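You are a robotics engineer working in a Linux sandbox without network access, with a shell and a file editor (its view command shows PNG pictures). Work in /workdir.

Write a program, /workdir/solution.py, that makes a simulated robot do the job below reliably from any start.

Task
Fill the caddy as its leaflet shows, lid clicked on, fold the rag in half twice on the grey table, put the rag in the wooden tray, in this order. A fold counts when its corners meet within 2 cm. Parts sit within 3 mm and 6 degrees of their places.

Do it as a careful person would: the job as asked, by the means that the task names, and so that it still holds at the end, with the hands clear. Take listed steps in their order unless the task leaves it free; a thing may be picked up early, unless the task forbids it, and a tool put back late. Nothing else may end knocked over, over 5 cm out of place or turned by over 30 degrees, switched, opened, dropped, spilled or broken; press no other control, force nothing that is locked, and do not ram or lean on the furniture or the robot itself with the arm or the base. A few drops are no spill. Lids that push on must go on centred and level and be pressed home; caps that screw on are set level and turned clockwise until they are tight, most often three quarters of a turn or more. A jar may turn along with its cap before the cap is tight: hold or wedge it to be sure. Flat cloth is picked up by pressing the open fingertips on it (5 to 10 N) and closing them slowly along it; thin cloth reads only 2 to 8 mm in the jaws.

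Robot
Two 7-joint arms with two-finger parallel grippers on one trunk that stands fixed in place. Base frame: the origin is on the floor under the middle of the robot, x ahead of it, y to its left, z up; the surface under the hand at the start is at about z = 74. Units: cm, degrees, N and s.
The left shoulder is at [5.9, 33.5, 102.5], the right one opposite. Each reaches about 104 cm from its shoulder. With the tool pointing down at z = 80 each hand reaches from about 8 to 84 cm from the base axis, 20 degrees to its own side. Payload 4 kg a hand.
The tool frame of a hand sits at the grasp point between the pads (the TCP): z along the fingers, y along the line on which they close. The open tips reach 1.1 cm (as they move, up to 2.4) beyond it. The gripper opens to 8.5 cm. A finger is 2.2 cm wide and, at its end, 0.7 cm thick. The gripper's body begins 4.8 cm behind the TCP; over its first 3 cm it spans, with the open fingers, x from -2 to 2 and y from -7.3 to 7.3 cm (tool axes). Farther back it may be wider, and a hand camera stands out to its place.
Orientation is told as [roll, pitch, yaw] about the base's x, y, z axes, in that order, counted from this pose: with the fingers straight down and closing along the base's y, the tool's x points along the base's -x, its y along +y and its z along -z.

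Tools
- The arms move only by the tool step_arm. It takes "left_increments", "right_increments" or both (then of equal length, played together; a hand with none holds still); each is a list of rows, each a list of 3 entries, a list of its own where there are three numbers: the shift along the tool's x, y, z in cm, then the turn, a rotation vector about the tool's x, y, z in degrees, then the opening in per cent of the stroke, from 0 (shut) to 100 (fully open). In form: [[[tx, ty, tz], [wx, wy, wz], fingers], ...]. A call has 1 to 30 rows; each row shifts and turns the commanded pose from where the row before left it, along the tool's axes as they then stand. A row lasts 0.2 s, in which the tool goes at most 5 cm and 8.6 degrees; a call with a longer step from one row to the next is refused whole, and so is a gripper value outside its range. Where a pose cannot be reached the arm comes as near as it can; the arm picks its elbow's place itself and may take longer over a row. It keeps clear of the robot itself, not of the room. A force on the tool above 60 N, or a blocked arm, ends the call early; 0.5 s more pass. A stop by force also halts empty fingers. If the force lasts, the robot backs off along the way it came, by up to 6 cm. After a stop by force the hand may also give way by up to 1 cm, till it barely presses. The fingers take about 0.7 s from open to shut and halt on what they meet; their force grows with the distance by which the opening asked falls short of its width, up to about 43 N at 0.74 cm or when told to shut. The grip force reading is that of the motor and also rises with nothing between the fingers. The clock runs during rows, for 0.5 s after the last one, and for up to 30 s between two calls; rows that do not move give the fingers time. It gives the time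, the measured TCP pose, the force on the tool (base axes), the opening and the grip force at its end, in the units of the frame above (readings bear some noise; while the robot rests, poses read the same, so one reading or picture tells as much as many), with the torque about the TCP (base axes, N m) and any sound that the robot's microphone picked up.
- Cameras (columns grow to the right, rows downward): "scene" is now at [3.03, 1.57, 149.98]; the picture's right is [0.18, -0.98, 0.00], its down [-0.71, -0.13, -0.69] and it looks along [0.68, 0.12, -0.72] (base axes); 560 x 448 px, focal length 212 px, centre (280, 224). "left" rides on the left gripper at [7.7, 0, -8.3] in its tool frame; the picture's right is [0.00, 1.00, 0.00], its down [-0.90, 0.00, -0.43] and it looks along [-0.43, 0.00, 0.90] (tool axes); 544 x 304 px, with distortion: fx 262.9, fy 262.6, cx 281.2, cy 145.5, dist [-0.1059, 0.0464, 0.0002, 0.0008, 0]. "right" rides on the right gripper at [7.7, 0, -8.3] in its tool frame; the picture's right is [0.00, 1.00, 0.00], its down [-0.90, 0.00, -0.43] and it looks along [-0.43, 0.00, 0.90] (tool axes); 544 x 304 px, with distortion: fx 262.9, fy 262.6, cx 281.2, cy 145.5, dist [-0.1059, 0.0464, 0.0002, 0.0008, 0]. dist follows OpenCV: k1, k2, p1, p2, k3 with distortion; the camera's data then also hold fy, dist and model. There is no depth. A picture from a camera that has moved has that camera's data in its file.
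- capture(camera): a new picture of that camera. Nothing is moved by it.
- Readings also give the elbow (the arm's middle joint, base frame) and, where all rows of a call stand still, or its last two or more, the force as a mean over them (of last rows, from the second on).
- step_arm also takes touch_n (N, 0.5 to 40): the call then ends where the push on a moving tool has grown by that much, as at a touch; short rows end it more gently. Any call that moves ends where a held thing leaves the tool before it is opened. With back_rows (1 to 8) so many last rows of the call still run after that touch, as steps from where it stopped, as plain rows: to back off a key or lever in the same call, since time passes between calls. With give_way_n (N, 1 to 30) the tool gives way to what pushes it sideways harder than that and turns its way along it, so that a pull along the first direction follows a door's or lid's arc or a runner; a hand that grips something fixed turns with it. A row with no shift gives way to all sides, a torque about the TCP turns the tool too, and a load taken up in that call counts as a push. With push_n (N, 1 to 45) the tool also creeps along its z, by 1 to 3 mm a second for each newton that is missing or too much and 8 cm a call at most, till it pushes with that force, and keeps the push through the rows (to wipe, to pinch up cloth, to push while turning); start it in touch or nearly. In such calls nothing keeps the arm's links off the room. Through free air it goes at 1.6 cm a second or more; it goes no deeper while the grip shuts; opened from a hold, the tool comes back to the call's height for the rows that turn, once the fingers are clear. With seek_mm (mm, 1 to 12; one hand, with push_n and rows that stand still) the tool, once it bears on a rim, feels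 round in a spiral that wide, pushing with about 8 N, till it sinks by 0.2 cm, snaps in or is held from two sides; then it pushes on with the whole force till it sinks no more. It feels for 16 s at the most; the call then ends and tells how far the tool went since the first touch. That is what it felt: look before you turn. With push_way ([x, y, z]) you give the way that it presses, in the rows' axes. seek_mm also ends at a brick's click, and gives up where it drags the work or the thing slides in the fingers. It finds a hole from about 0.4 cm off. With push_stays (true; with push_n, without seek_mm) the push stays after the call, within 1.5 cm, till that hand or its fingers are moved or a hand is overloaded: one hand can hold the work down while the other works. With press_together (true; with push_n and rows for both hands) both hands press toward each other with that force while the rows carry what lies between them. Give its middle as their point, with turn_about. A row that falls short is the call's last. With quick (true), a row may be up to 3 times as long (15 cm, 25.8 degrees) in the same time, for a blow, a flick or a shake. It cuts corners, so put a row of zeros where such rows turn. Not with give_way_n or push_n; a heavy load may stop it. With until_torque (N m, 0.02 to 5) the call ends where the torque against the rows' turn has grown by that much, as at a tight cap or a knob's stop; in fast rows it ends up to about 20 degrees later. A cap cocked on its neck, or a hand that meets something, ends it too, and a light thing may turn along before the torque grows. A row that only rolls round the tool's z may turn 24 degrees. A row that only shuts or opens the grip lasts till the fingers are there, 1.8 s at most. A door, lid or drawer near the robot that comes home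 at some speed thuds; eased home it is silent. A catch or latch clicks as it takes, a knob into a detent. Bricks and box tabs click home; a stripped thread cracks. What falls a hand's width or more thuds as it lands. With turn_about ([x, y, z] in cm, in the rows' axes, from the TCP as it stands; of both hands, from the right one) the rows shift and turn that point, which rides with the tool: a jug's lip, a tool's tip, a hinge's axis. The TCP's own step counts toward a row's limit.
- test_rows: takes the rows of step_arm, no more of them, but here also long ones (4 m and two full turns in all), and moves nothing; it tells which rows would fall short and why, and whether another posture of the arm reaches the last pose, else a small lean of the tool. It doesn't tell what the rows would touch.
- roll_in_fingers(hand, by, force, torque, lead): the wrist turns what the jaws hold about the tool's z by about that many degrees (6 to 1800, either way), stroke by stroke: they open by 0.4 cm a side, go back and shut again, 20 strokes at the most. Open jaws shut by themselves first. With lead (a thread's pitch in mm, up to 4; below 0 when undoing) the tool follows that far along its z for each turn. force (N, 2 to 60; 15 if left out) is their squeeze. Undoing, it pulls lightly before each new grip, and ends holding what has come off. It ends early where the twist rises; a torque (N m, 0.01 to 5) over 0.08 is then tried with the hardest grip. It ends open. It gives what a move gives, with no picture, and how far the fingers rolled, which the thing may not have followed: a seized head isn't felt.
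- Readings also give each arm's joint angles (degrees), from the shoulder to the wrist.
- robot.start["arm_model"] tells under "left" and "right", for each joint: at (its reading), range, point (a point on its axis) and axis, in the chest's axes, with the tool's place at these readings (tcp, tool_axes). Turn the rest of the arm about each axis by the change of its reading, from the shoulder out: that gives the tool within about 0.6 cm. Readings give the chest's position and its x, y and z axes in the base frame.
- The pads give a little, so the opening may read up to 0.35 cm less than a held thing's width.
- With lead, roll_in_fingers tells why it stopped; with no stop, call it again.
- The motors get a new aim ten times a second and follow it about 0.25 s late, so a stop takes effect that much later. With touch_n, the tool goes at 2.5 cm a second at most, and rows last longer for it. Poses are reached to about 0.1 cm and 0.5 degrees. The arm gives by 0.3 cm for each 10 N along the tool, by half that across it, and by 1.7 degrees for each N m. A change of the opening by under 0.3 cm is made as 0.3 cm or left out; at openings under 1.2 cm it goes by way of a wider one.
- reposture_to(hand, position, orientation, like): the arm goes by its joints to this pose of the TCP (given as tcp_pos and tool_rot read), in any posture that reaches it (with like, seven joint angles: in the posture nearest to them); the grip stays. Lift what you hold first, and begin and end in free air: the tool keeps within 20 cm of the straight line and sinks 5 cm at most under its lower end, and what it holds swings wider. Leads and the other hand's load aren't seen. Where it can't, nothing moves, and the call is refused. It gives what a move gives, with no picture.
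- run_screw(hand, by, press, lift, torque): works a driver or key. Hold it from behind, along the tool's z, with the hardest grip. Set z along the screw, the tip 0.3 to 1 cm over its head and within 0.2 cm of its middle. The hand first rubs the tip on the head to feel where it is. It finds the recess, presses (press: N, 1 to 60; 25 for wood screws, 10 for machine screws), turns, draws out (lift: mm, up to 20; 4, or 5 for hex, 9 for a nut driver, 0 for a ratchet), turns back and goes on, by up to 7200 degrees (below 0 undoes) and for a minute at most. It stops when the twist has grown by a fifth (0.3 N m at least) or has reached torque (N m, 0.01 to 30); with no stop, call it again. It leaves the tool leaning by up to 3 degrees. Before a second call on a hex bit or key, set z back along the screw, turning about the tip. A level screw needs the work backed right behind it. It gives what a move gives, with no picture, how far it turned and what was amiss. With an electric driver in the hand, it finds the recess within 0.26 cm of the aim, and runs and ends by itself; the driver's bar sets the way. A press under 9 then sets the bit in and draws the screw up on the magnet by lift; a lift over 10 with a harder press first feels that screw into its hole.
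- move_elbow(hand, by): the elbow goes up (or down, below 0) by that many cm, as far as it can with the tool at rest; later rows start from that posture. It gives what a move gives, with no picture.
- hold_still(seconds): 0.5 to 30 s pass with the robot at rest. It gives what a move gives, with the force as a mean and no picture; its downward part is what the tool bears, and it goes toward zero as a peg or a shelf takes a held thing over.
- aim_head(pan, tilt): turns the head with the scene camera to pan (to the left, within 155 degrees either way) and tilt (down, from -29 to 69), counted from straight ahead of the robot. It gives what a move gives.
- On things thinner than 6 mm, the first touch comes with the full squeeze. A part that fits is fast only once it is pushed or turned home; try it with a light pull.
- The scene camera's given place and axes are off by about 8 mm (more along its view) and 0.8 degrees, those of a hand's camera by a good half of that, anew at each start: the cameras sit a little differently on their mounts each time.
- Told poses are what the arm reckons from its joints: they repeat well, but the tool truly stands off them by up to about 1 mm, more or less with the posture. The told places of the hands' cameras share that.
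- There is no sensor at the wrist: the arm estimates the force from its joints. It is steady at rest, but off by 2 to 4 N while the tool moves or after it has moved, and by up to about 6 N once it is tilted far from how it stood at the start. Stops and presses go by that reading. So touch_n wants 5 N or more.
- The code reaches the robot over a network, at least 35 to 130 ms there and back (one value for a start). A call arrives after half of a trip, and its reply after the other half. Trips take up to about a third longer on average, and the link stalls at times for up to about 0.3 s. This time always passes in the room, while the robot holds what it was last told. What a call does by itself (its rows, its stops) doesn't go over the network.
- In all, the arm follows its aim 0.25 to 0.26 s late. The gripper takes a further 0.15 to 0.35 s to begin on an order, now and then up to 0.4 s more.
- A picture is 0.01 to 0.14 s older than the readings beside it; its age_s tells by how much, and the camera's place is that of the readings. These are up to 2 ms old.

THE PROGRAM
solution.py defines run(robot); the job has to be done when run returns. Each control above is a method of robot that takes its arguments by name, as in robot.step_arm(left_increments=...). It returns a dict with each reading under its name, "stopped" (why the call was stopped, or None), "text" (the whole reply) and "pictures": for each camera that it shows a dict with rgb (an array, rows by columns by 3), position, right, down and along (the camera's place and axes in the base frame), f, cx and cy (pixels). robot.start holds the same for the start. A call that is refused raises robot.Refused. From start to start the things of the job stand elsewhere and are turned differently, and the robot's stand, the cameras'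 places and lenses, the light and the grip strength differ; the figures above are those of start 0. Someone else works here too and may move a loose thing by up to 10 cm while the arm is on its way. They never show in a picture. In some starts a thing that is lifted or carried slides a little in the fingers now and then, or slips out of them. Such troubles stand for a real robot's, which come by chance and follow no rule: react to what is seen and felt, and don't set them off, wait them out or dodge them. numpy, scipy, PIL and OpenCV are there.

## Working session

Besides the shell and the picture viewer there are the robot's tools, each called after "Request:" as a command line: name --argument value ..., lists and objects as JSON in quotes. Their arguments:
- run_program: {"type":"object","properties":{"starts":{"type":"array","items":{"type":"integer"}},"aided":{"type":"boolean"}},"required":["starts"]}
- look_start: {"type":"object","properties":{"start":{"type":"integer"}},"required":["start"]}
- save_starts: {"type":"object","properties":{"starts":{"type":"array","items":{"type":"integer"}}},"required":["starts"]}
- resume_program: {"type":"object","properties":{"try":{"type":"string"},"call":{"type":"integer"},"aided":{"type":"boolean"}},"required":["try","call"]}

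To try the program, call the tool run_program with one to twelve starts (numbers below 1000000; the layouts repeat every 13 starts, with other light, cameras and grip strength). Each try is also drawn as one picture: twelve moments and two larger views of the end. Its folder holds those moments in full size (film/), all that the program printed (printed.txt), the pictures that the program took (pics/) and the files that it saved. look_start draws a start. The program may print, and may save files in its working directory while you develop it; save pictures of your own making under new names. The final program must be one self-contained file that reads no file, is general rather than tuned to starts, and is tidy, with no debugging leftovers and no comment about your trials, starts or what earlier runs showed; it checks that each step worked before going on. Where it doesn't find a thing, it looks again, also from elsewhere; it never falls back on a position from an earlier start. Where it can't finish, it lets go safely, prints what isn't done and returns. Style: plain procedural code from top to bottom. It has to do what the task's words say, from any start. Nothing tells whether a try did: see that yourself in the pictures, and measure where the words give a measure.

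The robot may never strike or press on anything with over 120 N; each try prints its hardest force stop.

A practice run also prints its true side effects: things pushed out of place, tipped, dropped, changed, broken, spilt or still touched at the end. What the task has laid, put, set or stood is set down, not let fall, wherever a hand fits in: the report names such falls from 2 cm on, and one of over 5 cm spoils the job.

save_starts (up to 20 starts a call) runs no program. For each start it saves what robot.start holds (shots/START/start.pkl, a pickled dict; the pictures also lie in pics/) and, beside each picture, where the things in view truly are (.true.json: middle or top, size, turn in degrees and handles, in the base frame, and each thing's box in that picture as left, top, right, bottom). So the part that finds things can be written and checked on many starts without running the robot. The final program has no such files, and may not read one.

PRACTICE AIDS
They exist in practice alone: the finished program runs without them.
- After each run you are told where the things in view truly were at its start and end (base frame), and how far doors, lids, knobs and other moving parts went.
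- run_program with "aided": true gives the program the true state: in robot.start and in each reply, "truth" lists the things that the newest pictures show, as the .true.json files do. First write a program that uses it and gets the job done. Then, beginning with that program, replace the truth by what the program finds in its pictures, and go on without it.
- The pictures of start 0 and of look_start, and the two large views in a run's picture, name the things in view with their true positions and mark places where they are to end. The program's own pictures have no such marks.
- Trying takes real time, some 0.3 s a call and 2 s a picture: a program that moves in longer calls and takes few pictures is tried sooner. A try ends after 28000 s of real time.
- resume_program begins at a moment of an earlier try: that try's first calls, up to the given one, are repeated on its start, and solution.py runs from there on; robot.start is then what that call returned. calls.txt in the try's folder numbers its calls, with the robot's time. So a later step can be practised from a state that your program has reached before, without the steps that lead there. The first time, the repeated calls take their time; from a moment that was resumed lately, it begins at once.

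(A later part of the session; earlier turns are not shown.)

```bash
cd /workdir && python3 score.py <<'EOF'
114|40.3 -34.6 -56|39.2 -29.3 -56|44.7 -37.6|37.6 -36.7 -57|40.4 34.3 41.2 34.6 40.5 35.0 41.0 35.0
115|36.9 -35.0 83|34.3 -39.7 81|35.6 -29.7|40.2 -35.3 83|35.1 24.6 35.4 25.2 34.8 25.5 35.7 25.1
116|46.0 -38.8 -87|47.8 -33.7 -85|48.3 -43.7|42.6 -39.0 -87|44.9 30.1 45.6 30.3 44.8 30.8 45.6 30.3
117|49.2 -24.5 -88|51.1 -19.4 -88|51.3 -29.4|45.9 -24.7 -88|48.8 40.5 49.4 40.8 48.6 41.3 49.6 41.1
118|46.6 -33.8 108|46.2 -39.2 109|43.2 -29.7|49.8 -32.8 108|45.1 25.1 45.5 25.2 44.8 25.6 45.8 25.5
119|48.2 -24.1 -96|50.8 -19.3 -95|49.8 -29.3|44.9 -23.8 -96|45.2 34.8 45.6 35.0 44.8 35.2 45.7 35.6
120|45.4 -30.5 -62|44.8 -25.1 -60|49.6 -33.9|42.5 -32.1 -62|44.4 29.5 45.3 29.9 44.4 30.3 44.9 30.6
121|37.6 -38.2 92|35.9 -43.3 90|35.5 -33.3|41.1 -38.1 92|39.9 24.7 40.4 25.0 39.8 25.5 40.7 25.0
122|40.8 -48.4 -2|35.9 -46.3 -3|45.9 -46.5|40.9 -51.8 -2|39.5 25.0 40.4 25.2 39.5 25.7 40.1 25.5
123|34.9 -36.4 -76|35.6 -31.0 -77|38.2 -40.7|31.6 -37.2 -75|34.9 24.6 35.3 25.3 34.8 25.6 35.4 25.3
124|42.3 -37.2 -98|45.1 -32.5 -98|43.6 -42.5|39.0 -36.7 -98|39.4 25.3 40.7 25.0 39.8 25.5 40.3 25.5
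125|46.3 -33.4 92|44.5 -38.5 93|44.2 -28.4|49.7 -33.4 92|43.8 30.8 45.1 30.5 44.2 31.0 44.7 31.0
EOF
cat score.py; ls -d runs/059*; ls -la solution.py; wc -l solution.py
```

```text
114 jar 0.05 damper 0.06 brush 0.23 yaw 0.0 -1.0 gap 0.9
115 jar 0.02 damper 0.12 brush 0.14 yaw -2.0 0.0 gap 1.0
116 jar 0.06 damper 0.04 brush 0.02 yaw 2.0 0.0 gap 0.9
117 jar 0.08 damper 0.08 brush 0.13 yaw 0.0 0.0 gap 1.0
118 jar 0.05 damper 0.06 brush 0.06 yaw 1.0 0.0 gap 1.0
119 jar 0.10 damper 0.13 brush 0.10 yaw 1.0 0.0 gap 1.0
120 jar 0.05 damper 0.12 brush 0.10 yaw 2.0 0.0 gap 1.2
121 jar 0.13 damper 0.08 brush 0.10 yaw -2.0 0.0 gap 1.0
122 jar 0.08 damper 0.08 brush 0.22 yaw -1.0 0.0 gap 1.0
123 jar 0.07 damper 0.16 brush 0.02 yaw -1.0 1.0 gap 1.0
124 jar 0.13 damper 0.07 brush 0.07 yaw 0.0 0.0 gap 1.3
125 jar 0.04 damper 0.10 brush 0.12 yaw 1.0 0.0 gap 1.3
import sys,numpy as np
# rows: start | caddy x y yaw | jar x y yaw | damper x y | brush x y yaw | corners x y *4
for l in sys.stdin:
    if not l.strip(): continue
    k,c,j,d,b,r=[np.array(p.split(),float) for p in l.split('|')]
    a=np.radians(c[2]);R=np.array([[np.cos(a),np.sin(a)],[-np.sin(a),np.cos(a)]])
    e=[np.linalg.norm(R@(p[:2]-c[:2])-q) for p,q in((j,(-5,2)),(d,(5,2)),(b,(0,-3.4)))];r=r.reshape(4,2)
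    print(int(k[0]),'jar %.2f damper %.2f brush %.2f'%tuple(e),'yaw',j[2]-c[2],b[2]-c[2],'gap %.1f'%max(np.linalg.norm(p-q) for p in r for q in r))
runs/059_start114
runs/059_start115
runs/059_start116
runs/059_start117
runs/059_start118
runs/059_start119
runs/059_start120
runs/059_start121
runs/059_start122
runs/059_start123
runs/059_start124
runs/059_start125
-rw-r--r-- 1 agent agent 74197 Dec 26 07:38 solution.py
1507 solution.py
```

```bash
cd /workdir && sed -n 1,520p solution.py
```

```text
"""Fill the paste caddy, fold the rag in half twice and lay it in the wooden tray.

The right hand's camera measures the things by fitting their outlines to its pictures.
Lengths are in cm and angles in degrees, in the robot's base frame.
"""
import re

import cv2
import numpy as np
from scipy.optimize import least_squares
from scipy.spatial.transform import Rotation

X, Y, Z = np.eye(3)
HANDS = ('left', 'right')
TABLE = 74.0
BENCH = 16.0                            # the x of the front of the robot's own stand
SHOULDER = {'left': np.array([5.9, 33.5, 102.5]), 'right': np.array([5.9, -33.5, 102.5])}
WRIST = 30.9                            # from the TCP back to the wrist's centre
STROKE = 8.52                           # the jaws' widest opening
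SHUT_TIPS = np.array([0, 0, 2.42])      # the shut fingertips, in tool axes
CAMERA = np.array([7.7, 0, -8.3])       # a hand's camera, in tool axes

state = {}


class Trouble(Exception):
    """A step cannot be finished."""


class Released(Trouble):
    """A move ended because something seemed to leave the jaws."""


def about(axis, angle):
    return Rotation.from_rotvec(np.asarray(axis, float) * np.radians(angle)).as_matrix()


def unit(v):
    return v / np.linalg.norm(v)


def flat(p):
    """The point on the table under p."""
    return np.array([p[0], p[1], TABLE])


def bearing(v):
    return np.degrees(np.arctan2(v[1], v[0]))


def wrap(angle):
    return (angle + 180) % 360 - 180


# ---------------------------------------------------------------- moving the arms

def pointing(yaw, pitch=0.0):
    """Tool axes with the fingers down; a pitch above 0 points them toward the camera's side."""
    return about(Z, yaw) @ about(Y, pitch) @ np.diag([-1.0, 1, -1])


def tool(hand):
    """The TCP's place and axes."""
    turn = Rotation.from_euler('xyz', state['reply'][hand + '_tool_rot'], degrees=True)
    return np.array(state['reply'][hand + '_tcp_pos'], float), turn.as_matrix() @ pointing(0)


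def width(hand):
    return state['reply'][hand + '_width']


def tip_length(opening):
    """How far the fingertips reach beyond the TCP at that opening."""
    return np.interp(opening, [0, 1.73, 3.44, 5.12, 6.84, STROKE], [2.42, 2.44, 2.33, 2.08, 1.68, 1.09])


def easy_yaw(hand, position):
    """The yaw that leaves the wrist's last joint in the middle of its range."""
    return 180 + bearing(position - SHOULDER[hand])


def attitude(hand, position, axes):
    """The tool's lean, as a rotation vector, and its yaw, counted within the wrist's range."""
    lean = np.degrees(np.cross(-Z, axes[:, 2]) / np.sinc(np.arccos(np.clip(-axes[2, 2], -1, 1)) / np.pi))
    yaw, middle = bearing(about(lean, -1) @ axes[:, 1]) - 90, easy_yaw(hand, position)
    return np.r_[lean, middle + wrap(yaw - middle)]


def stretch(hand, position, axes):
    """The distance from the shoulder to the wrist's centre."""
    return np.linalg.norm(position - WRIST * axes[:, 2] - SHOULDER[hand])


def within_reach(hand, point, axes, offset=SHUT_TIPS):
    """The tool pose that has a point at this offset, leaned about that point as far as the arm needs."""
    for _ in range(120):
        length = stretch(hand, point - axes @ offset, axes)
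        if 25.5 <= length <= 69:
            break
        to_point = axes @ (offset + WRIST * Z)
        axes = about(unit(np.cross(to_point, point - SHOULDER[hand])), 0.5 if length > 69 else -0.5) @ axes
    return point - axes @ offset, axes


def percent(opening):
    return float(np.clip(opening / STROKE * 100, 0, 100))


def play(rows, **options):
    """Plays each hand's rows; tells whether a touch, where one was asked for, ended them."""
    for first in range(0, len(next(iter(rows.values()))), 30):
        batch = {hand + '_increments': rows[hand][first:first + 30] for hand in rows}
        reply = state['reply'] = state['robot'].step_arm(**batch, **options)
        state['snapped'] = state['snapped'] or 'heard: snap' in reply['text']
        if reply['stopped'] and 'left the tool' in reply['stopped']:
            state['row'] = first + int((re.findall(r'row (\d+)', reply['stopped']) or [30])[0])
            raise Released(reply['stopped'])
        if reply['stopped'] and {'touch_n', 'seek_mm'} & set(options):
            return True
        if reply['stopped'] or 'out of reach' in reply['text']:
            raise Trouble(reply['stopped'] or 'a pose is out of reach')
    return False


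def move(paths, step=4.5, **options):
    """Leads each hand through its list of (position, axes, opening), the hands in step.

    A plain move that ends early though nothing was lost goes on from where it stopped.
    """
    rows, ends = {hand: [] for hand in paths}, [0]
    now = {hand: tool(hand) for hand in paths}
    for goals in zip(*paths.values()):
        legs = [[np.r_[p[0], attitude(hand, *p[:2])] for p in (now[hand], goal)] for hand, goal in zip(paths, goals)]
        count = 1 + int(max(max(np.linalg.norm((b - a)[:3]) / step,
                                (np.linalg.norm((b - a)[3:6]) + abs(b[6] - a[6])) / 8.4) for a, b in legs))
        ends.append(ends[-1] + count)
        for hand, goal, leg in zip(paths, goals, legs):
            state['opening'][hand] = goal[2]
            for between in np.linspace(*leg, count + 1)[1:]:
                position, axes = now[hand]
                now[hand] = between[:3], about(between[3:6], 1) @ pointing(between[6])
                turn = Rotation.from_matrix(axes.T @ now[hand][1]).as_rotvec(degrees=True)
                rows[hand].append(np.round([axes.T @ (now[hand][0] - position), turn], 4).tolist() + [percent(goal[2])])
    try:
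        return play(rows, **options)
    except Released:
        if options or state['taken'] or min(width(hand) for hand in paths) < 0.1:
            raise
        passed = np.searchsorted(ends[1:-1], state['row'])
        return move({hand: path[passed:] for hand, path in paths.items()}, step)


def shift(hand, by, step=4.5, **options):
    """Moves a hand in a straight line, with its axes and its opening kept."""
    position, axes = tool(hand)
    return move({hand: [(position + by, axes, state['opening'][hand])]}, step, **options)


def jaws(hands, openings, **options):
    """Takes the jaws through these openings, one a row, with the hands at rest."""
    state['opening'].update({hand: openings[-1] for hand in hands})
    try:
        play({hand: [[[0, 0, 0], [0, 0, 0], percent(opening)] for opening in openings] for hand in hands}, **options)
    except Released:
        if state['taken']:
            raise
        jaws(hands, openings[min(state['row'], len(openings) - 1):], **options)


def unwind(hand, position, yaw=180):
    """Takes an arm by its joints to a plain posture: elbow up, fingers down."""
    side = 1 if hand == 'left' else -1
    swing, twist = -side * bearing(position - SHOULDER[hand]), side * (easy_yaw(hand, position) - yaw)
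    try:
        state['reply'] = state['robot'].reposture_to(
            hand=hand, position=[float(p) for p in position], orientation=[0, 0, float(wrap(yaw))],
            like=[float(swing), 15, 0, 100, 0, 65, float(np.clip(twist, -170, 170))])
    except state['robot'].Refused:
        move({hand: [(position, pointing(yaw), state['opening'][hand])]})
    if state['reply']['stopped']:
        raise Trouble(state['reply']['stopped'])


def wait(seconds):
    state['reply'] = state['robot'].hold_still(seconds=seconds)


def travel(position, axes, opening=None):
    """Takes the right hand to a pose by a way that passes over the low things."""
    opening = state['opening']['right'] if opening is None else opening
    here, axes_here = tool('right')
    rise = [(here + Z * (TABLE + 12 - here[2]), axes_here, state['opening']['right'])] if here[2] < TABLE + 12 else []
    move({'right': rise + [(position, axes, opening)]})


# ---------------------------------------------------------------- pictures

CELL = 0.2      # the spacing of the grid on which pictures are redrawn from above


def neutral(rgb):
    """The tint that a camera gives to grey: the commonest one among the bright, pale pixels."""
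    pixels = rgb.reshape(-1, 3).astype(float)
    pixels = pixels[(pixels.min(1) > 70) & (pixels.max(1) < 250)]
    tint = np.log(pixels[:, [0, 2]] / pixels[:, [1]])
    counts, bins, _ = np.histogram2d(*tint.T, bins=35, range=[[-0.35, 0.35]] * 2)
    peak = np.unravel_index(cv2.GaussianBlur(counts, (0, 0), 1).argmax(), counts.shape)
    red, blue = np.median(tint[np.abs(tint - bins[list(peak)] - 0.01).max(1) < 0.06], axis=0)
    return np.exp([red, 0, blue])


def develop(picture, camera):
    """A picture with its colours balanced and its camera's data as arrays."""
    if camera not in state['tint']:
        state['tint'][camera] = neutral(picture['rgb'])
    rgb = cv2.GaussianBlur((picture['rgb'] / state['tint'][camera]).astype(np.float32), (0, 0), 0.6)
    return {
        'camera': camera,
        'rgb': rgb,
        'position': np.array(picture['position'], float),
        'axes': np.array([picture['right'], picture['down'], picture['along']], float),
        'lens': np.array([[picture['f'], 0, picture['cx']],
                          [0, picture.get('fy', picture['f']), picture['cy']], [0, 0, 1]]),
        'dist': np.array(picture.get('dist', np.zeros(5)), float),
    }


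def capture(camera):
    """A picture taken with the robot at rest."""
    wait(0.5)
    reply = state['robot'].capture(camera=camera)
    return develop(reply['pictures'][camera], camera)


def mount(view, fix=None):
    """The camera's place and axes, corrected by its mounting error (shift, turn)."""
    fix = state['fix'][view['camera']] if fix is None else fix
    return view['position'] + fix[:3] @ view['axes'], about(fix[3:], 1) @ view['axes']


def to_pixels(view, points, fix=None):
    """Where points of the room show in a picture."""
    position, axes = mount(view, fix)
    local = (points - position) @ axes.T
    x, y = np.moveaxis(local[..., :2] / np.maximum(local[..., 2:], 0.1), -1, 0)
    k1, k2, p1, p2, k3 = view['dist']
    r = np.minimum(x * x + y * y, 3)
    gain = 1 + k1 * r + k2 * r ** 2 + k3 * r ** 3
    bent = np.stack([x * gain + 2 * p1 * x * y + p2 * (r + 2 * x * x),
                     y * gain + 2 * p2 * x * y + p1 * (r + 2 * y * y)], -1)
    return bent * np.diag(view['lens'])[:2] + view['lens'][:2, 2]


def sample(view, pixels):
    """The colours at a grid of pixels; NaN outside the picture."""
    pixels = np.clip(pixels, -9, 9999).astype(np.float32)
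    return cv2.remap(view['rgb'], pixels[..., 0], pixels[..., 1], cv2.INTER_LINEAR,
                     borderValue=(np.nan,) * 3)


def from_above(view, centre, half, height):
    """The picture redrawn on a level grid at that height over the table, and the grid."""
    ticks = np.arange(-half, half, CELL)
    grid = np.stack(np.meshgrid(centre[0] + ticks, centre[1] + ticks, [TABLE + height]), -1)[:, :, 0]
    return sample(view, to_pixels(view, grid)), grid


def is_colour(rgb, name):
    """Which of these colours belong to a named kind, by their tint; warm and white are judged against the table."""
    lifted = np.maximum(rgb, 0) + 10
    red, blue = np.log(lifted[..., 0] / lifted[..., 1]), np.log(lifted[..., 2] / lifted[..., 1])
    if name == 'wood':
        return (red > 0.14) & (red < 0.55) & (blue < -0.17)
    if name == 'beech':
        return (red > 0.02) & (red < 0.55) & (blue < -0.12)
    if name == 'red':
        return (red > 0.2) & (blue > -0.03 - 0.3 * red)
    if name == 'orange':
        return (red > 0.2) & (red - blue > 0.7) & (blue < -0.3) & (rgb[..., 0] > 130 - 100 * (red - blue > 1.1))
    if name == 'green':
        return (red < -0.2) & (blue < 0.03)
    if name == 'blue':
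        return (blue > 0.13) & (blue - red > 0.25)
    if name == 'cream':
        return (blue < -0.1) & (red > -0.03) & (red < 0.2)
    if name == 'sponge':
        return is_colour(rgb, 'green') | is_colour(rgb, 'orange')
    pale = (np.abs(red) < 0.17) & (blue < 0.17) & (blue > -0.45) & (rgb[..., 1] > 70)
    around = cv2.blur(np.where(pale[..., None], np.dstack([rgb[..., 0], red - blue, pale]), 0), (81, 81))
    light, warmth = np.moveaxis(around[..., :2] / (around[..., 2:] + 1e-6), -1, 0)
    if name == 'warm':
        return pale & (red - blue - warmth > 0.035)
    white = pale & (rgb[..., 0] / (light + 1) + red - blue - warmth > 1.1)
    return white if name == 'white' else white | is_colour(rgb, 'warm') | is_colour(rgb, 'green')


# ---------------------------------------------------------------- fitting shapes to pictures

def turned(profile, x=0.0, y=0.0):
    """The points of a round shape, from its profile of (radius, height)."""
    angles = np.radians(np.arange(0, 360, 7.5))
    return np.array([[x + radius * np.cos(a), y + radius * np.sin(a), z] for radius, z in profile for a in angles])


def box(length, width, low, high, x=0.0, y=0.0):
    return np.array([[x + i * length / 2, y + j * width / 2, z] for i in (-1, 1) for j in (-1, 1) for z in (low, high)])


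def placed(points, pose):
    """Points of a shape at a pose: x, y, z, then roll, pitch, yaw."""
    return Rotation.from_euler('xyz', pose[3:], degrees=True).apply(points) + pose[:3]


def hull_points(view, shape, pose):
    """Points on the outline of a shape's convex pieces and round its holes, each with one just ahead of it."""
    pieces, solid = shape['pieces'] + shape.get('holes', []), len(shape['pieces'])
    corners = [to_pixels(view, placed(piece, pose)).astype(np.float32) for piece in pieces]
    hulls = [cv2.convexHull(c, clockwise=k >= solid, returnPoints=False).ravel() for k, c in enumerate(corners)]
    points, ahead = [pieces[0][0]], [pieces[0][0]]
    for k, (piece, c, hull) in enumerate(zip(pieces, corners, hulls)):
        others = [corners[m][hulls[m]] for m in range(solid) if m != k and k < solid]
        for i, j in zip(hull, np.roll(hull, -1)):
            if min(piece[i, 2], piece[j, 2]) < shape.get('shaded_below', -np.inf):
                continue
            count = int(np.clip(np.linalg.norm(c[j] - c[i]) / 4, 1, 60))
            for t in (np.arange(count) + 0.5) / count:
                if all(cv2.pointPolygonTest(o, (c[i] + t * (c[j] - c[i])).tolist(), True) < -1 for o in others):
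                    points.append(piece[i] + t * (piece[j] - piece[i]))
                    ahead.append(points[-1] + 0.01 * (piece[j] - piece[i]))
    return np.array(points), np.array(ahead)


def outline(view, shape, pose):
    """Points on a shape's outline, or on its rim if it has one, with their outward normals in the picture."""
    if 'rim' in shape:
        points, ahead = shape['rim'][::5], np.roll(shape['rim'], -6, 0)[::5]
    else:
        points, ahead = hull_points(view, shape, pose)
    along = to_pixels(view, placed(ahead, pose)) - to_pixels(view, placed(points, pose))
    return points, along[:, ::-1] * [1, -1] / (np.linalg.norm(along, axis=1, keepdims=True) + 1e-9)


def find_edges(view, pixels, normals, contrast, reach):
    """The sharpest edge along each normal, within reach pixels; NaN where there is none.

    The contrast weighs red, green and blue so that the inside comes out higher; with None any edge counts.
    """
    steps = np.arange(-reach - 1.5, reach + 1.6, 0.5)
    rgb = sample(view, pixels[:, None] + steps[:, None] * normals[:, None])
    change = rgb[:, :-4] - rgb[:, 4:]
    strength = np.linalg.norm(change, axis=2) if contrast is None else change @ contrast
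    before, middle, after, steps = strength[:, :-2], strength[:, 1:-1], strength[:, 2:], steps[3:-3]
    peaks = np.where((middle >= before) & (middle > after), middle, 0)
    rows, best = np.arange(len(pixels)), (peaks / (1 + (steps / reach) ** 2)).argmax(1)
    a, b, c = before[rows, best], middle[rows, best], after[rows, best]
    return np.where(peaks[rows, best] > 7, steps[best] + 0.25 * (a - c) / np.minimum(a - 2 * b + c, -1e-6), np.nan)


def match(view, shape, pose, reach):
    """Pairs the outline with the edges in a picture; also gives the share of it in view that found one."""
    points, normals = outline(view, shape, pose)
    pixels = to_pixels(view, placed(points, pose))
    offset = find_edges(view, pixels, normals, shape['contrast'], reach)
    found = np.isfinite(offset)
    pairs = view, points[found], normals[found], ((pixels * normals).sum(1) + offset)[found]
    in_view = np.isfinite(sample(view, pixels[None])[0, :, 0]).sum()
    return pairs, np.sum(np.abs(offset[found]) < 1.3) / max(in_view, 0.4 * len(points))


def misses(pairs, pose, fix=None):
    """By how many pixels the outline misses the edges paired with it."""
    view, points, normals, edges = pairs
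    return (to_pixels(view, placed(points, pose), fix) * normals).sum(1) - edges


def solve(residuals, spread, scale):
    """The robust least-squares step, whose entries are expected within about spread."""
    def all_residuals(step):
        r = residuals(step * spread)
        return np.r_[r / np.sqrt(1 + (r / scale) ** 2 / 2), step]
    return least_squares(all_residuals, np.zeros(len(spread)), diff_step=1e-4, max_nfev=25).x * spread


def fit(views, shape, pose, freedom, reaches=(12, 6, 3, 2)):
    """Moves a pose along the rows of freedom till the outline fits; gives it with the share that fits."""
    for reach in reaches:
        pairs = [match(view, shape, pose, reach)[0] for view in views]
        step = solve(lambda s: np.concatenate([misses(p, pose + s @ freedom) for p in pairs]),
                     np.ones(len(freedom)), reach / 2)
        pose = pose + step @ freedom
    return pose, np.mean([match(view, shape, pose, 2)[1] for view in views])


# ---------------------------------------------------------------- finding the things

# A shape's origin is the middle of its foot. A part's foot rests at one of its levels: (off the caddy, on it).
# Its patch is what shows from above: colours, length, width (none if it is round) and height.
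HANDLE = turned([(0.55, -7.52), (0.7, -7.05), (0.7, 1.5), (0.7, 2.5)])[:, ::-1] + 0.7 * Z
AT_FERRULE = HANDLE[:, 0] > 2
SHAPES = {
    'caddy': {'pieces': [box(19, 11, 0, 1), turned([(3.25, 1), (3.25, 2.8)], -5, 2),
                         turned([(2.8, 1), (2.8, 2.2)], 5, 2),
                         box(0.8, 3.7, 1, 2.8, -6, -3.4), box(0.8, 3.7, 1, 2.8, 3, -3.4)],
              'holes': [turned([(2.55, 2.78)], -5, 2), turned([(2.15, 2.2)], 5, 2)], 'shaded_below': 0.5,
              'contrast': (1, 0, -1), 'patch': (['wood'], 19, 11, 1.2)},
    'jar': {'pieces': [turned([(2.08, 6)])],
            'contrast': (0, 0, -1), 'levels': ([0], [1]), 'patch': (['white', 'cream', 'warm'], 4.2, None, 5.6)},
    'lid': {'pieces': [turned([(2.6, 0.05), (2.6, 1.4)])],
            'contrast': (1, -1, 0), 'levels': ([0], [1, 6.1]), 'patch': (['red'], 5.2, None, 1)},
    'damper': {'pieces': [turned([(1.85, 3), (1.3, 3.4)])],
               'contrast': (1, -1, 0), 'levels': ([0], [1]), 'patch': (['orange'], 3.5, None, 3)},
    'brush': {'pieces': [HANDLE[~AT_FERRULE | (HANDLE[:, 2] > 0.69)]],
              'holes': [HANDLE[AT_FERRULE & (HANDLE[:, 2] > 1)]],
              'contrast': (-1, 0, 1), 'levels': ([0, 1.15], [1.9]), 'patch': (['blue'], 10, 1.4, 1.8)},
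    'tray': {'pieces': [box(27, 23, 0, 3)], 'shaded_below': 0.5,
             'contrast': (1, 0, -1), 'patch': (['beech'], 27, 23, 2)},
}
# The round parts as whole bodies about their middles, for when they have tipped over.
# The top is told from the foot by weighing the logs of its red, green and blue, the depth of a dark ring on it, and 1.
BODIES = {
    'jar': {'pieces': [turned([(2.4, -3), (2.5, -2.8), (2.5, 1.8)]), turned([(2.25, 1.5), (2.25, 3)])], 'half': 3.0,
            'contrast': None, 'top look': (0, 2, -2, 0, -0.2), 'patch': (['white', 'warm', 'labelled'], 5, None)},
    'lid': {'pieces': [turned([(2.6, -0.7), (2.6, 0.7)])], 'half': 0.7,
            'contrast': (1, -1, 0), 'top look': (0, 0, 0, -3, 0.1), 'patch': (['red'], 4.6, None)},
    'damper': {'pieces': [turned([(2.1, -1.7), (2.1, 1.1)])], 'half': 1.7,
               'contrast': (-1, 1, 0), 'top look': (1, -1, 0, 0, 0), 'patch': (['sponge', 'green'], 4, None)},
}
SLIDE, RISE, TURN = np.eye(6)[:2] * 2, np.eye(6)[2:3], np.eye(6)[5:] * 10      # ways in which a fit may move
LOOKOUTS = [(-12, -33, 270, 55), (10, -33, 270, 55), (-2, -46, 270, 50), (0, -24, 270, 45),
            (14, -33, 180, 40), (-8, -36, 180, 40), (4, -40, 270, 38)]     # from the rag: x, y; yaw, distance


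def look(target, yaw, distance, pitch=0.0):
    """A picture from at least that far off, with the target in the part that the fingers leave free."""
    for more in range(0, 20, 2):
        pose = within_reach('right', target, pointing(yaw, pitch), CAMERA + (distance + more) * about(Y, -15.5) @ Z)
        if clearance(*pose, STROKE, obstacles([])) > 1.5:
            break
    try:
        travel(*pose)
    except Trouble as trouble:
        print('Looking from as near as the arm came:', trouble)
    return capture('right')


def stencil(length, breadth, yaw):
    """A filter that gives 1 on a patch of that size with none of its colour around it."""
    ticks = np.arange(-int((length / 2 + 4) / CELL), int((length / 2 + 4) / CELL) + 1) * CELL
    along, across, _ = np.moveaxis(np.stack(np.meshgrid(ticks, ticks, [0.0]), -1)[:, :, 0] @ about(Z, yaw), -1, 0)
    if breadth is None:
        beyond = np.hypot(along, across) - length / 2
    else:
        beyond = np.maximum(np.abs(along) - length / 2, np.abs(across) - breadth / 2)
    inside, around = beyond < -0.1, (beyond > 0.4) & (beyond < 1.6)
    return (inside / inside.sum() - around / around.sum()).astype(np.float32)


def spots(views, patch, centre, half):
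    """The likeliest few places and yaws of a patch on which two of the pictures agree, with their scores."""
    colours, length, breadth, height = patch
    maps = [from_above(view, centre, half + length / 2, height) for view in views]
    yaws, grid, agreed = range(0, 180, 5) if breadth else [0], maps[0][1], []
    masks = [[is_colour(rgb, colour).astype(np.float32) for colour in colours] for rgb, _ in maps]
    for yaw in yaws:
        scores = [np.max([cv2.filter2D(mask, -1, stencil(length, breadth, yaw), borderType=cv2.BORDER_REPLICATE)
                          for mask in kinds], 0) for kinds in masks]
        widened = [cv2.dilate(score, np.ones((3, 3))) for score in scores]
        agreed.append(scores[0] if len(views) == 1 else np.sort(widened, 0)[-2])
    best, found = np.max(agreed, 0), []
    while best.max() > 0.3 and len(found) < 6:
        row, column = np.unravel_index(best.argmax(), best.shape)
        yaw = yaws[np.argmax([scores[row, column] for scores in agreed])]
        found.append((np.r_[flat(grid[row, column]), 0, 0, yaw], best.max()))
        best[np.linalg.norm(grid - grid[row, column], axis=2) < 0.7 * length] = 0
    return found


def right_way_round(view, name, rough):
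    """A full pose from a patch: the outline tells how caddy and tray are turned, the bristles how the brush is."""
    choices = [rough + [0, 0, 0, 0, 0, turn] for turn in (0, 90 if name == 'tray' else 180)]
    if name in ('caddy', 'tray'):
        fits = [fit([view], SHAPES[name], pose, np.vstack([SLIDE, TURN])) for pose in choices]
        return max(fits, key=lambda found: found[1])[0]
    if name == 'brush':
        choices = [np.r_[placed([2.5, 0, 1.15], pose), pose[3:]] for pose in choices]
        tuft = np.array([[[x, y, 0.7] for x in np.linspace(5, 7, 9)] for y in np.linspace(-0.4, 0.4, 5)])
        return max(choices, key=lambda pose: is_colour(
            sample(view, to_pixels(view, tuft @ about(Z, -pose[5]) + pose[:3])), 'cream').mean())
    return rough


def settle(views, name, pose):
    """Fits a thing to the pictures, at the nearest of its levels; gives its pose and the share that fits."""
    shape, ways = SHAPES[name], SLIDE if name in BODIES else np.vstack([SLIDE, TURN])
    if 'levels' in shape:
        pose, caddy = fit(views, shape, pose, np.vstack([ways, RISE]))[0], state['pose']['caddy']
        on_caddy = np.all(np.abs((pose - caddy)[:3] @ about(Z, caddy[5]))[:2] < SHAPES['caddy']['pieces'][0].max(0)[:2])
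        pose[2] = min(TABLE + np.array(shape['levels'][int(on_caddy)]), key=lambda level: abs(level - 0.15 - pose[2]))
    return fit(views, shape, pose, ways, (6, 3, 2))


def search(views, name, centre, half):
    """The pose of a thing whose patch and outline both show within that square; or None.

    The pale jar's outline is faint from afar, so a clear patch in two pictures is enough for it.
    """
    best, found = 0.33, None
    for rough, score in spots(views, SHAPES[name]['patch'], centre, half):
        nearest = sorted(views, key=lambda view: np.linalg.norm(to_pixels(view, rough[:3]) - [280, 100]))[:2]
        pose, share = settle(nearest, name, right_way_round(nearest[0], name, rough))
        if name == 'jar' and len(views) > 1 and (share < 0.45 or np.linalg.norm((pose - rough)[:2]) > 1):
            pose, share = rough, 0.45
        if score * share > best:
            best, found = score * share, pose
    return found


def lookout_pictures(views):
    """Gives two pictures of the table's right half, then one more from a new place each time."""
    for count, (x, y, yaw, distance) in enumerate(LOOKOUTS, 1):
```

View /workdir/runs/059_start120/film.png

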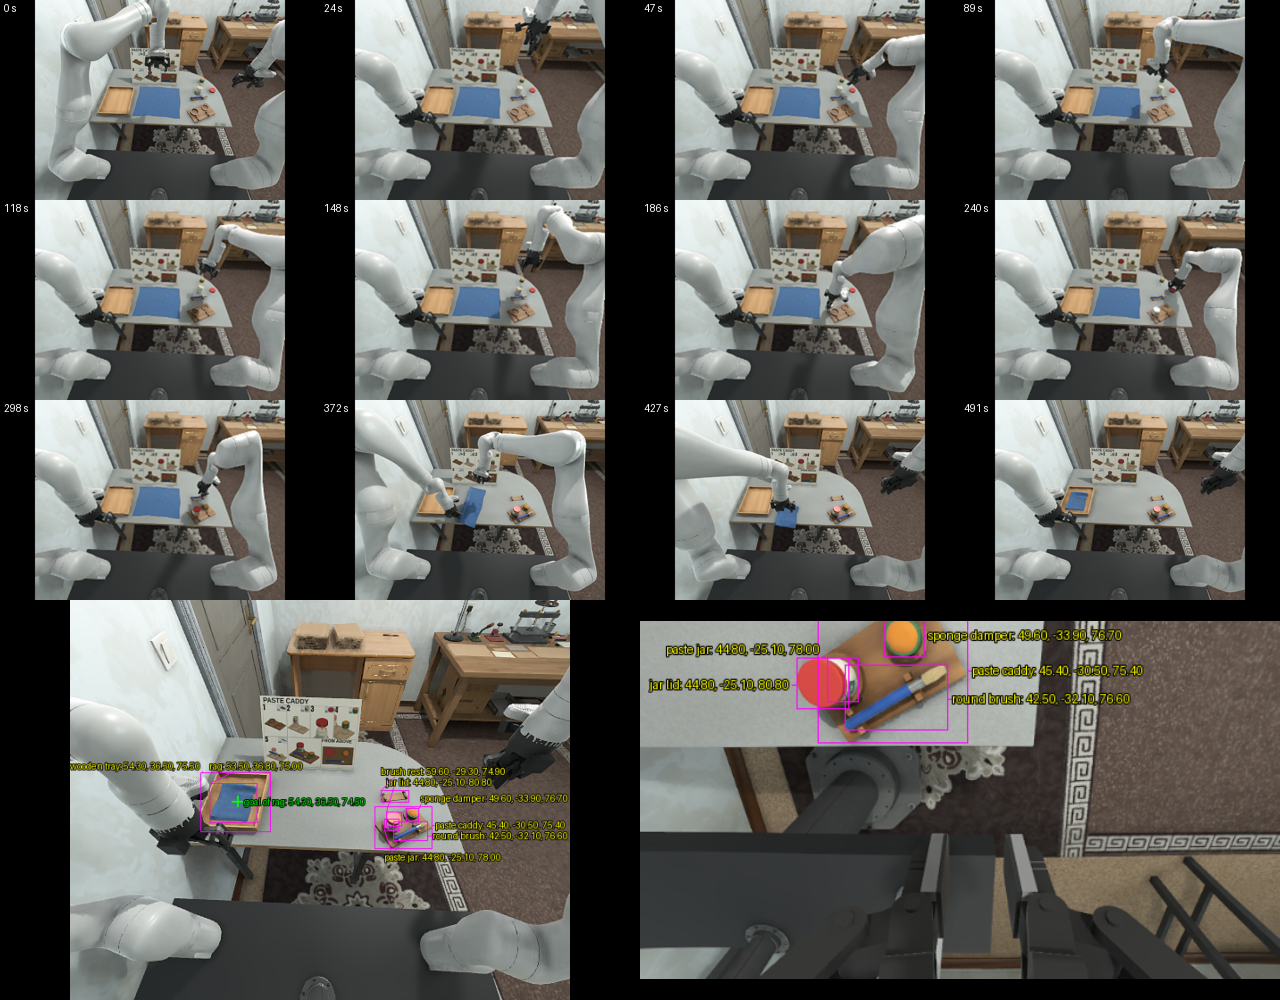

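```bash
cd /workdir && for d in runs/059_start*; do echo "== $d"; cat $d/printed.txt; done; grep -nE "open\(|pickle|truth|imwrite|np\.save|np\.load|start [0-9]" solution.py; cp solution.py final_v3.py
```

```text
== runs/059_start114
Done: filling the caddy
Done: the first fold
Done: the second fold
Done: putting the rag in the tray
== runs/059_start115
Done: filling the caddy
Done: the first fold
Done: the second fold
Done: putting the rag in the tray
== runs/059_start116
Done: filling the caddy
Done: the first fold
Done: the second fold
Done: putting the rag in the tray
== runs/059_start117
Done: filling the caddy
Done: the first fold
Done: the second fold
Done: putting the rag in the tray
== runs/059_start118
Trying again: the fingers met something beside the jar
Done: filling the caddy
Done: the first fold
Done: the second fold
Done: putting the rag in the tray
== runs/059_start119
Done: filling the caddy
Done: the first fold
Done: the second fold
Done: putting the rag in the tray
== runs/059_start120
Trying again: stopped in row 5 (right hand): the held thing left the tool; the commanded pose is now the measured one
Trying again: stopped in row 6 (right hand): the held thing left the tool; the commanded pose is now the measured one
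Done: filling the caddy
Done: the first fold
Done: the second fold
Done: putting the rag in the tray
== runs/059_start121
Done: filling the caddy
Done: the first fold
Done: the second fold
Done: putting the rag in the tray
== runs/059_start122
Done: filling the caddy
Done: the first fold
Done: the second fold
Done: putting the rag in the tray
== runs/059_start123
Done: filling the caddy
Done: the first fold
Done: the second fold
Done: putting the rag in the tray
== runs/059_start124
Done: filling the caddy
Done: the first fold
Done: the second fold
Done: putting the rag in the tray
== runs/059_start125
Done: filling the caddy
Done: the first fold
Done: the second fold
Done: putting the rag in the tray
892:def lower_and_open():
913:    lower_and_open()
950:    lower_and_open()
1479:        lower_and_open()
```

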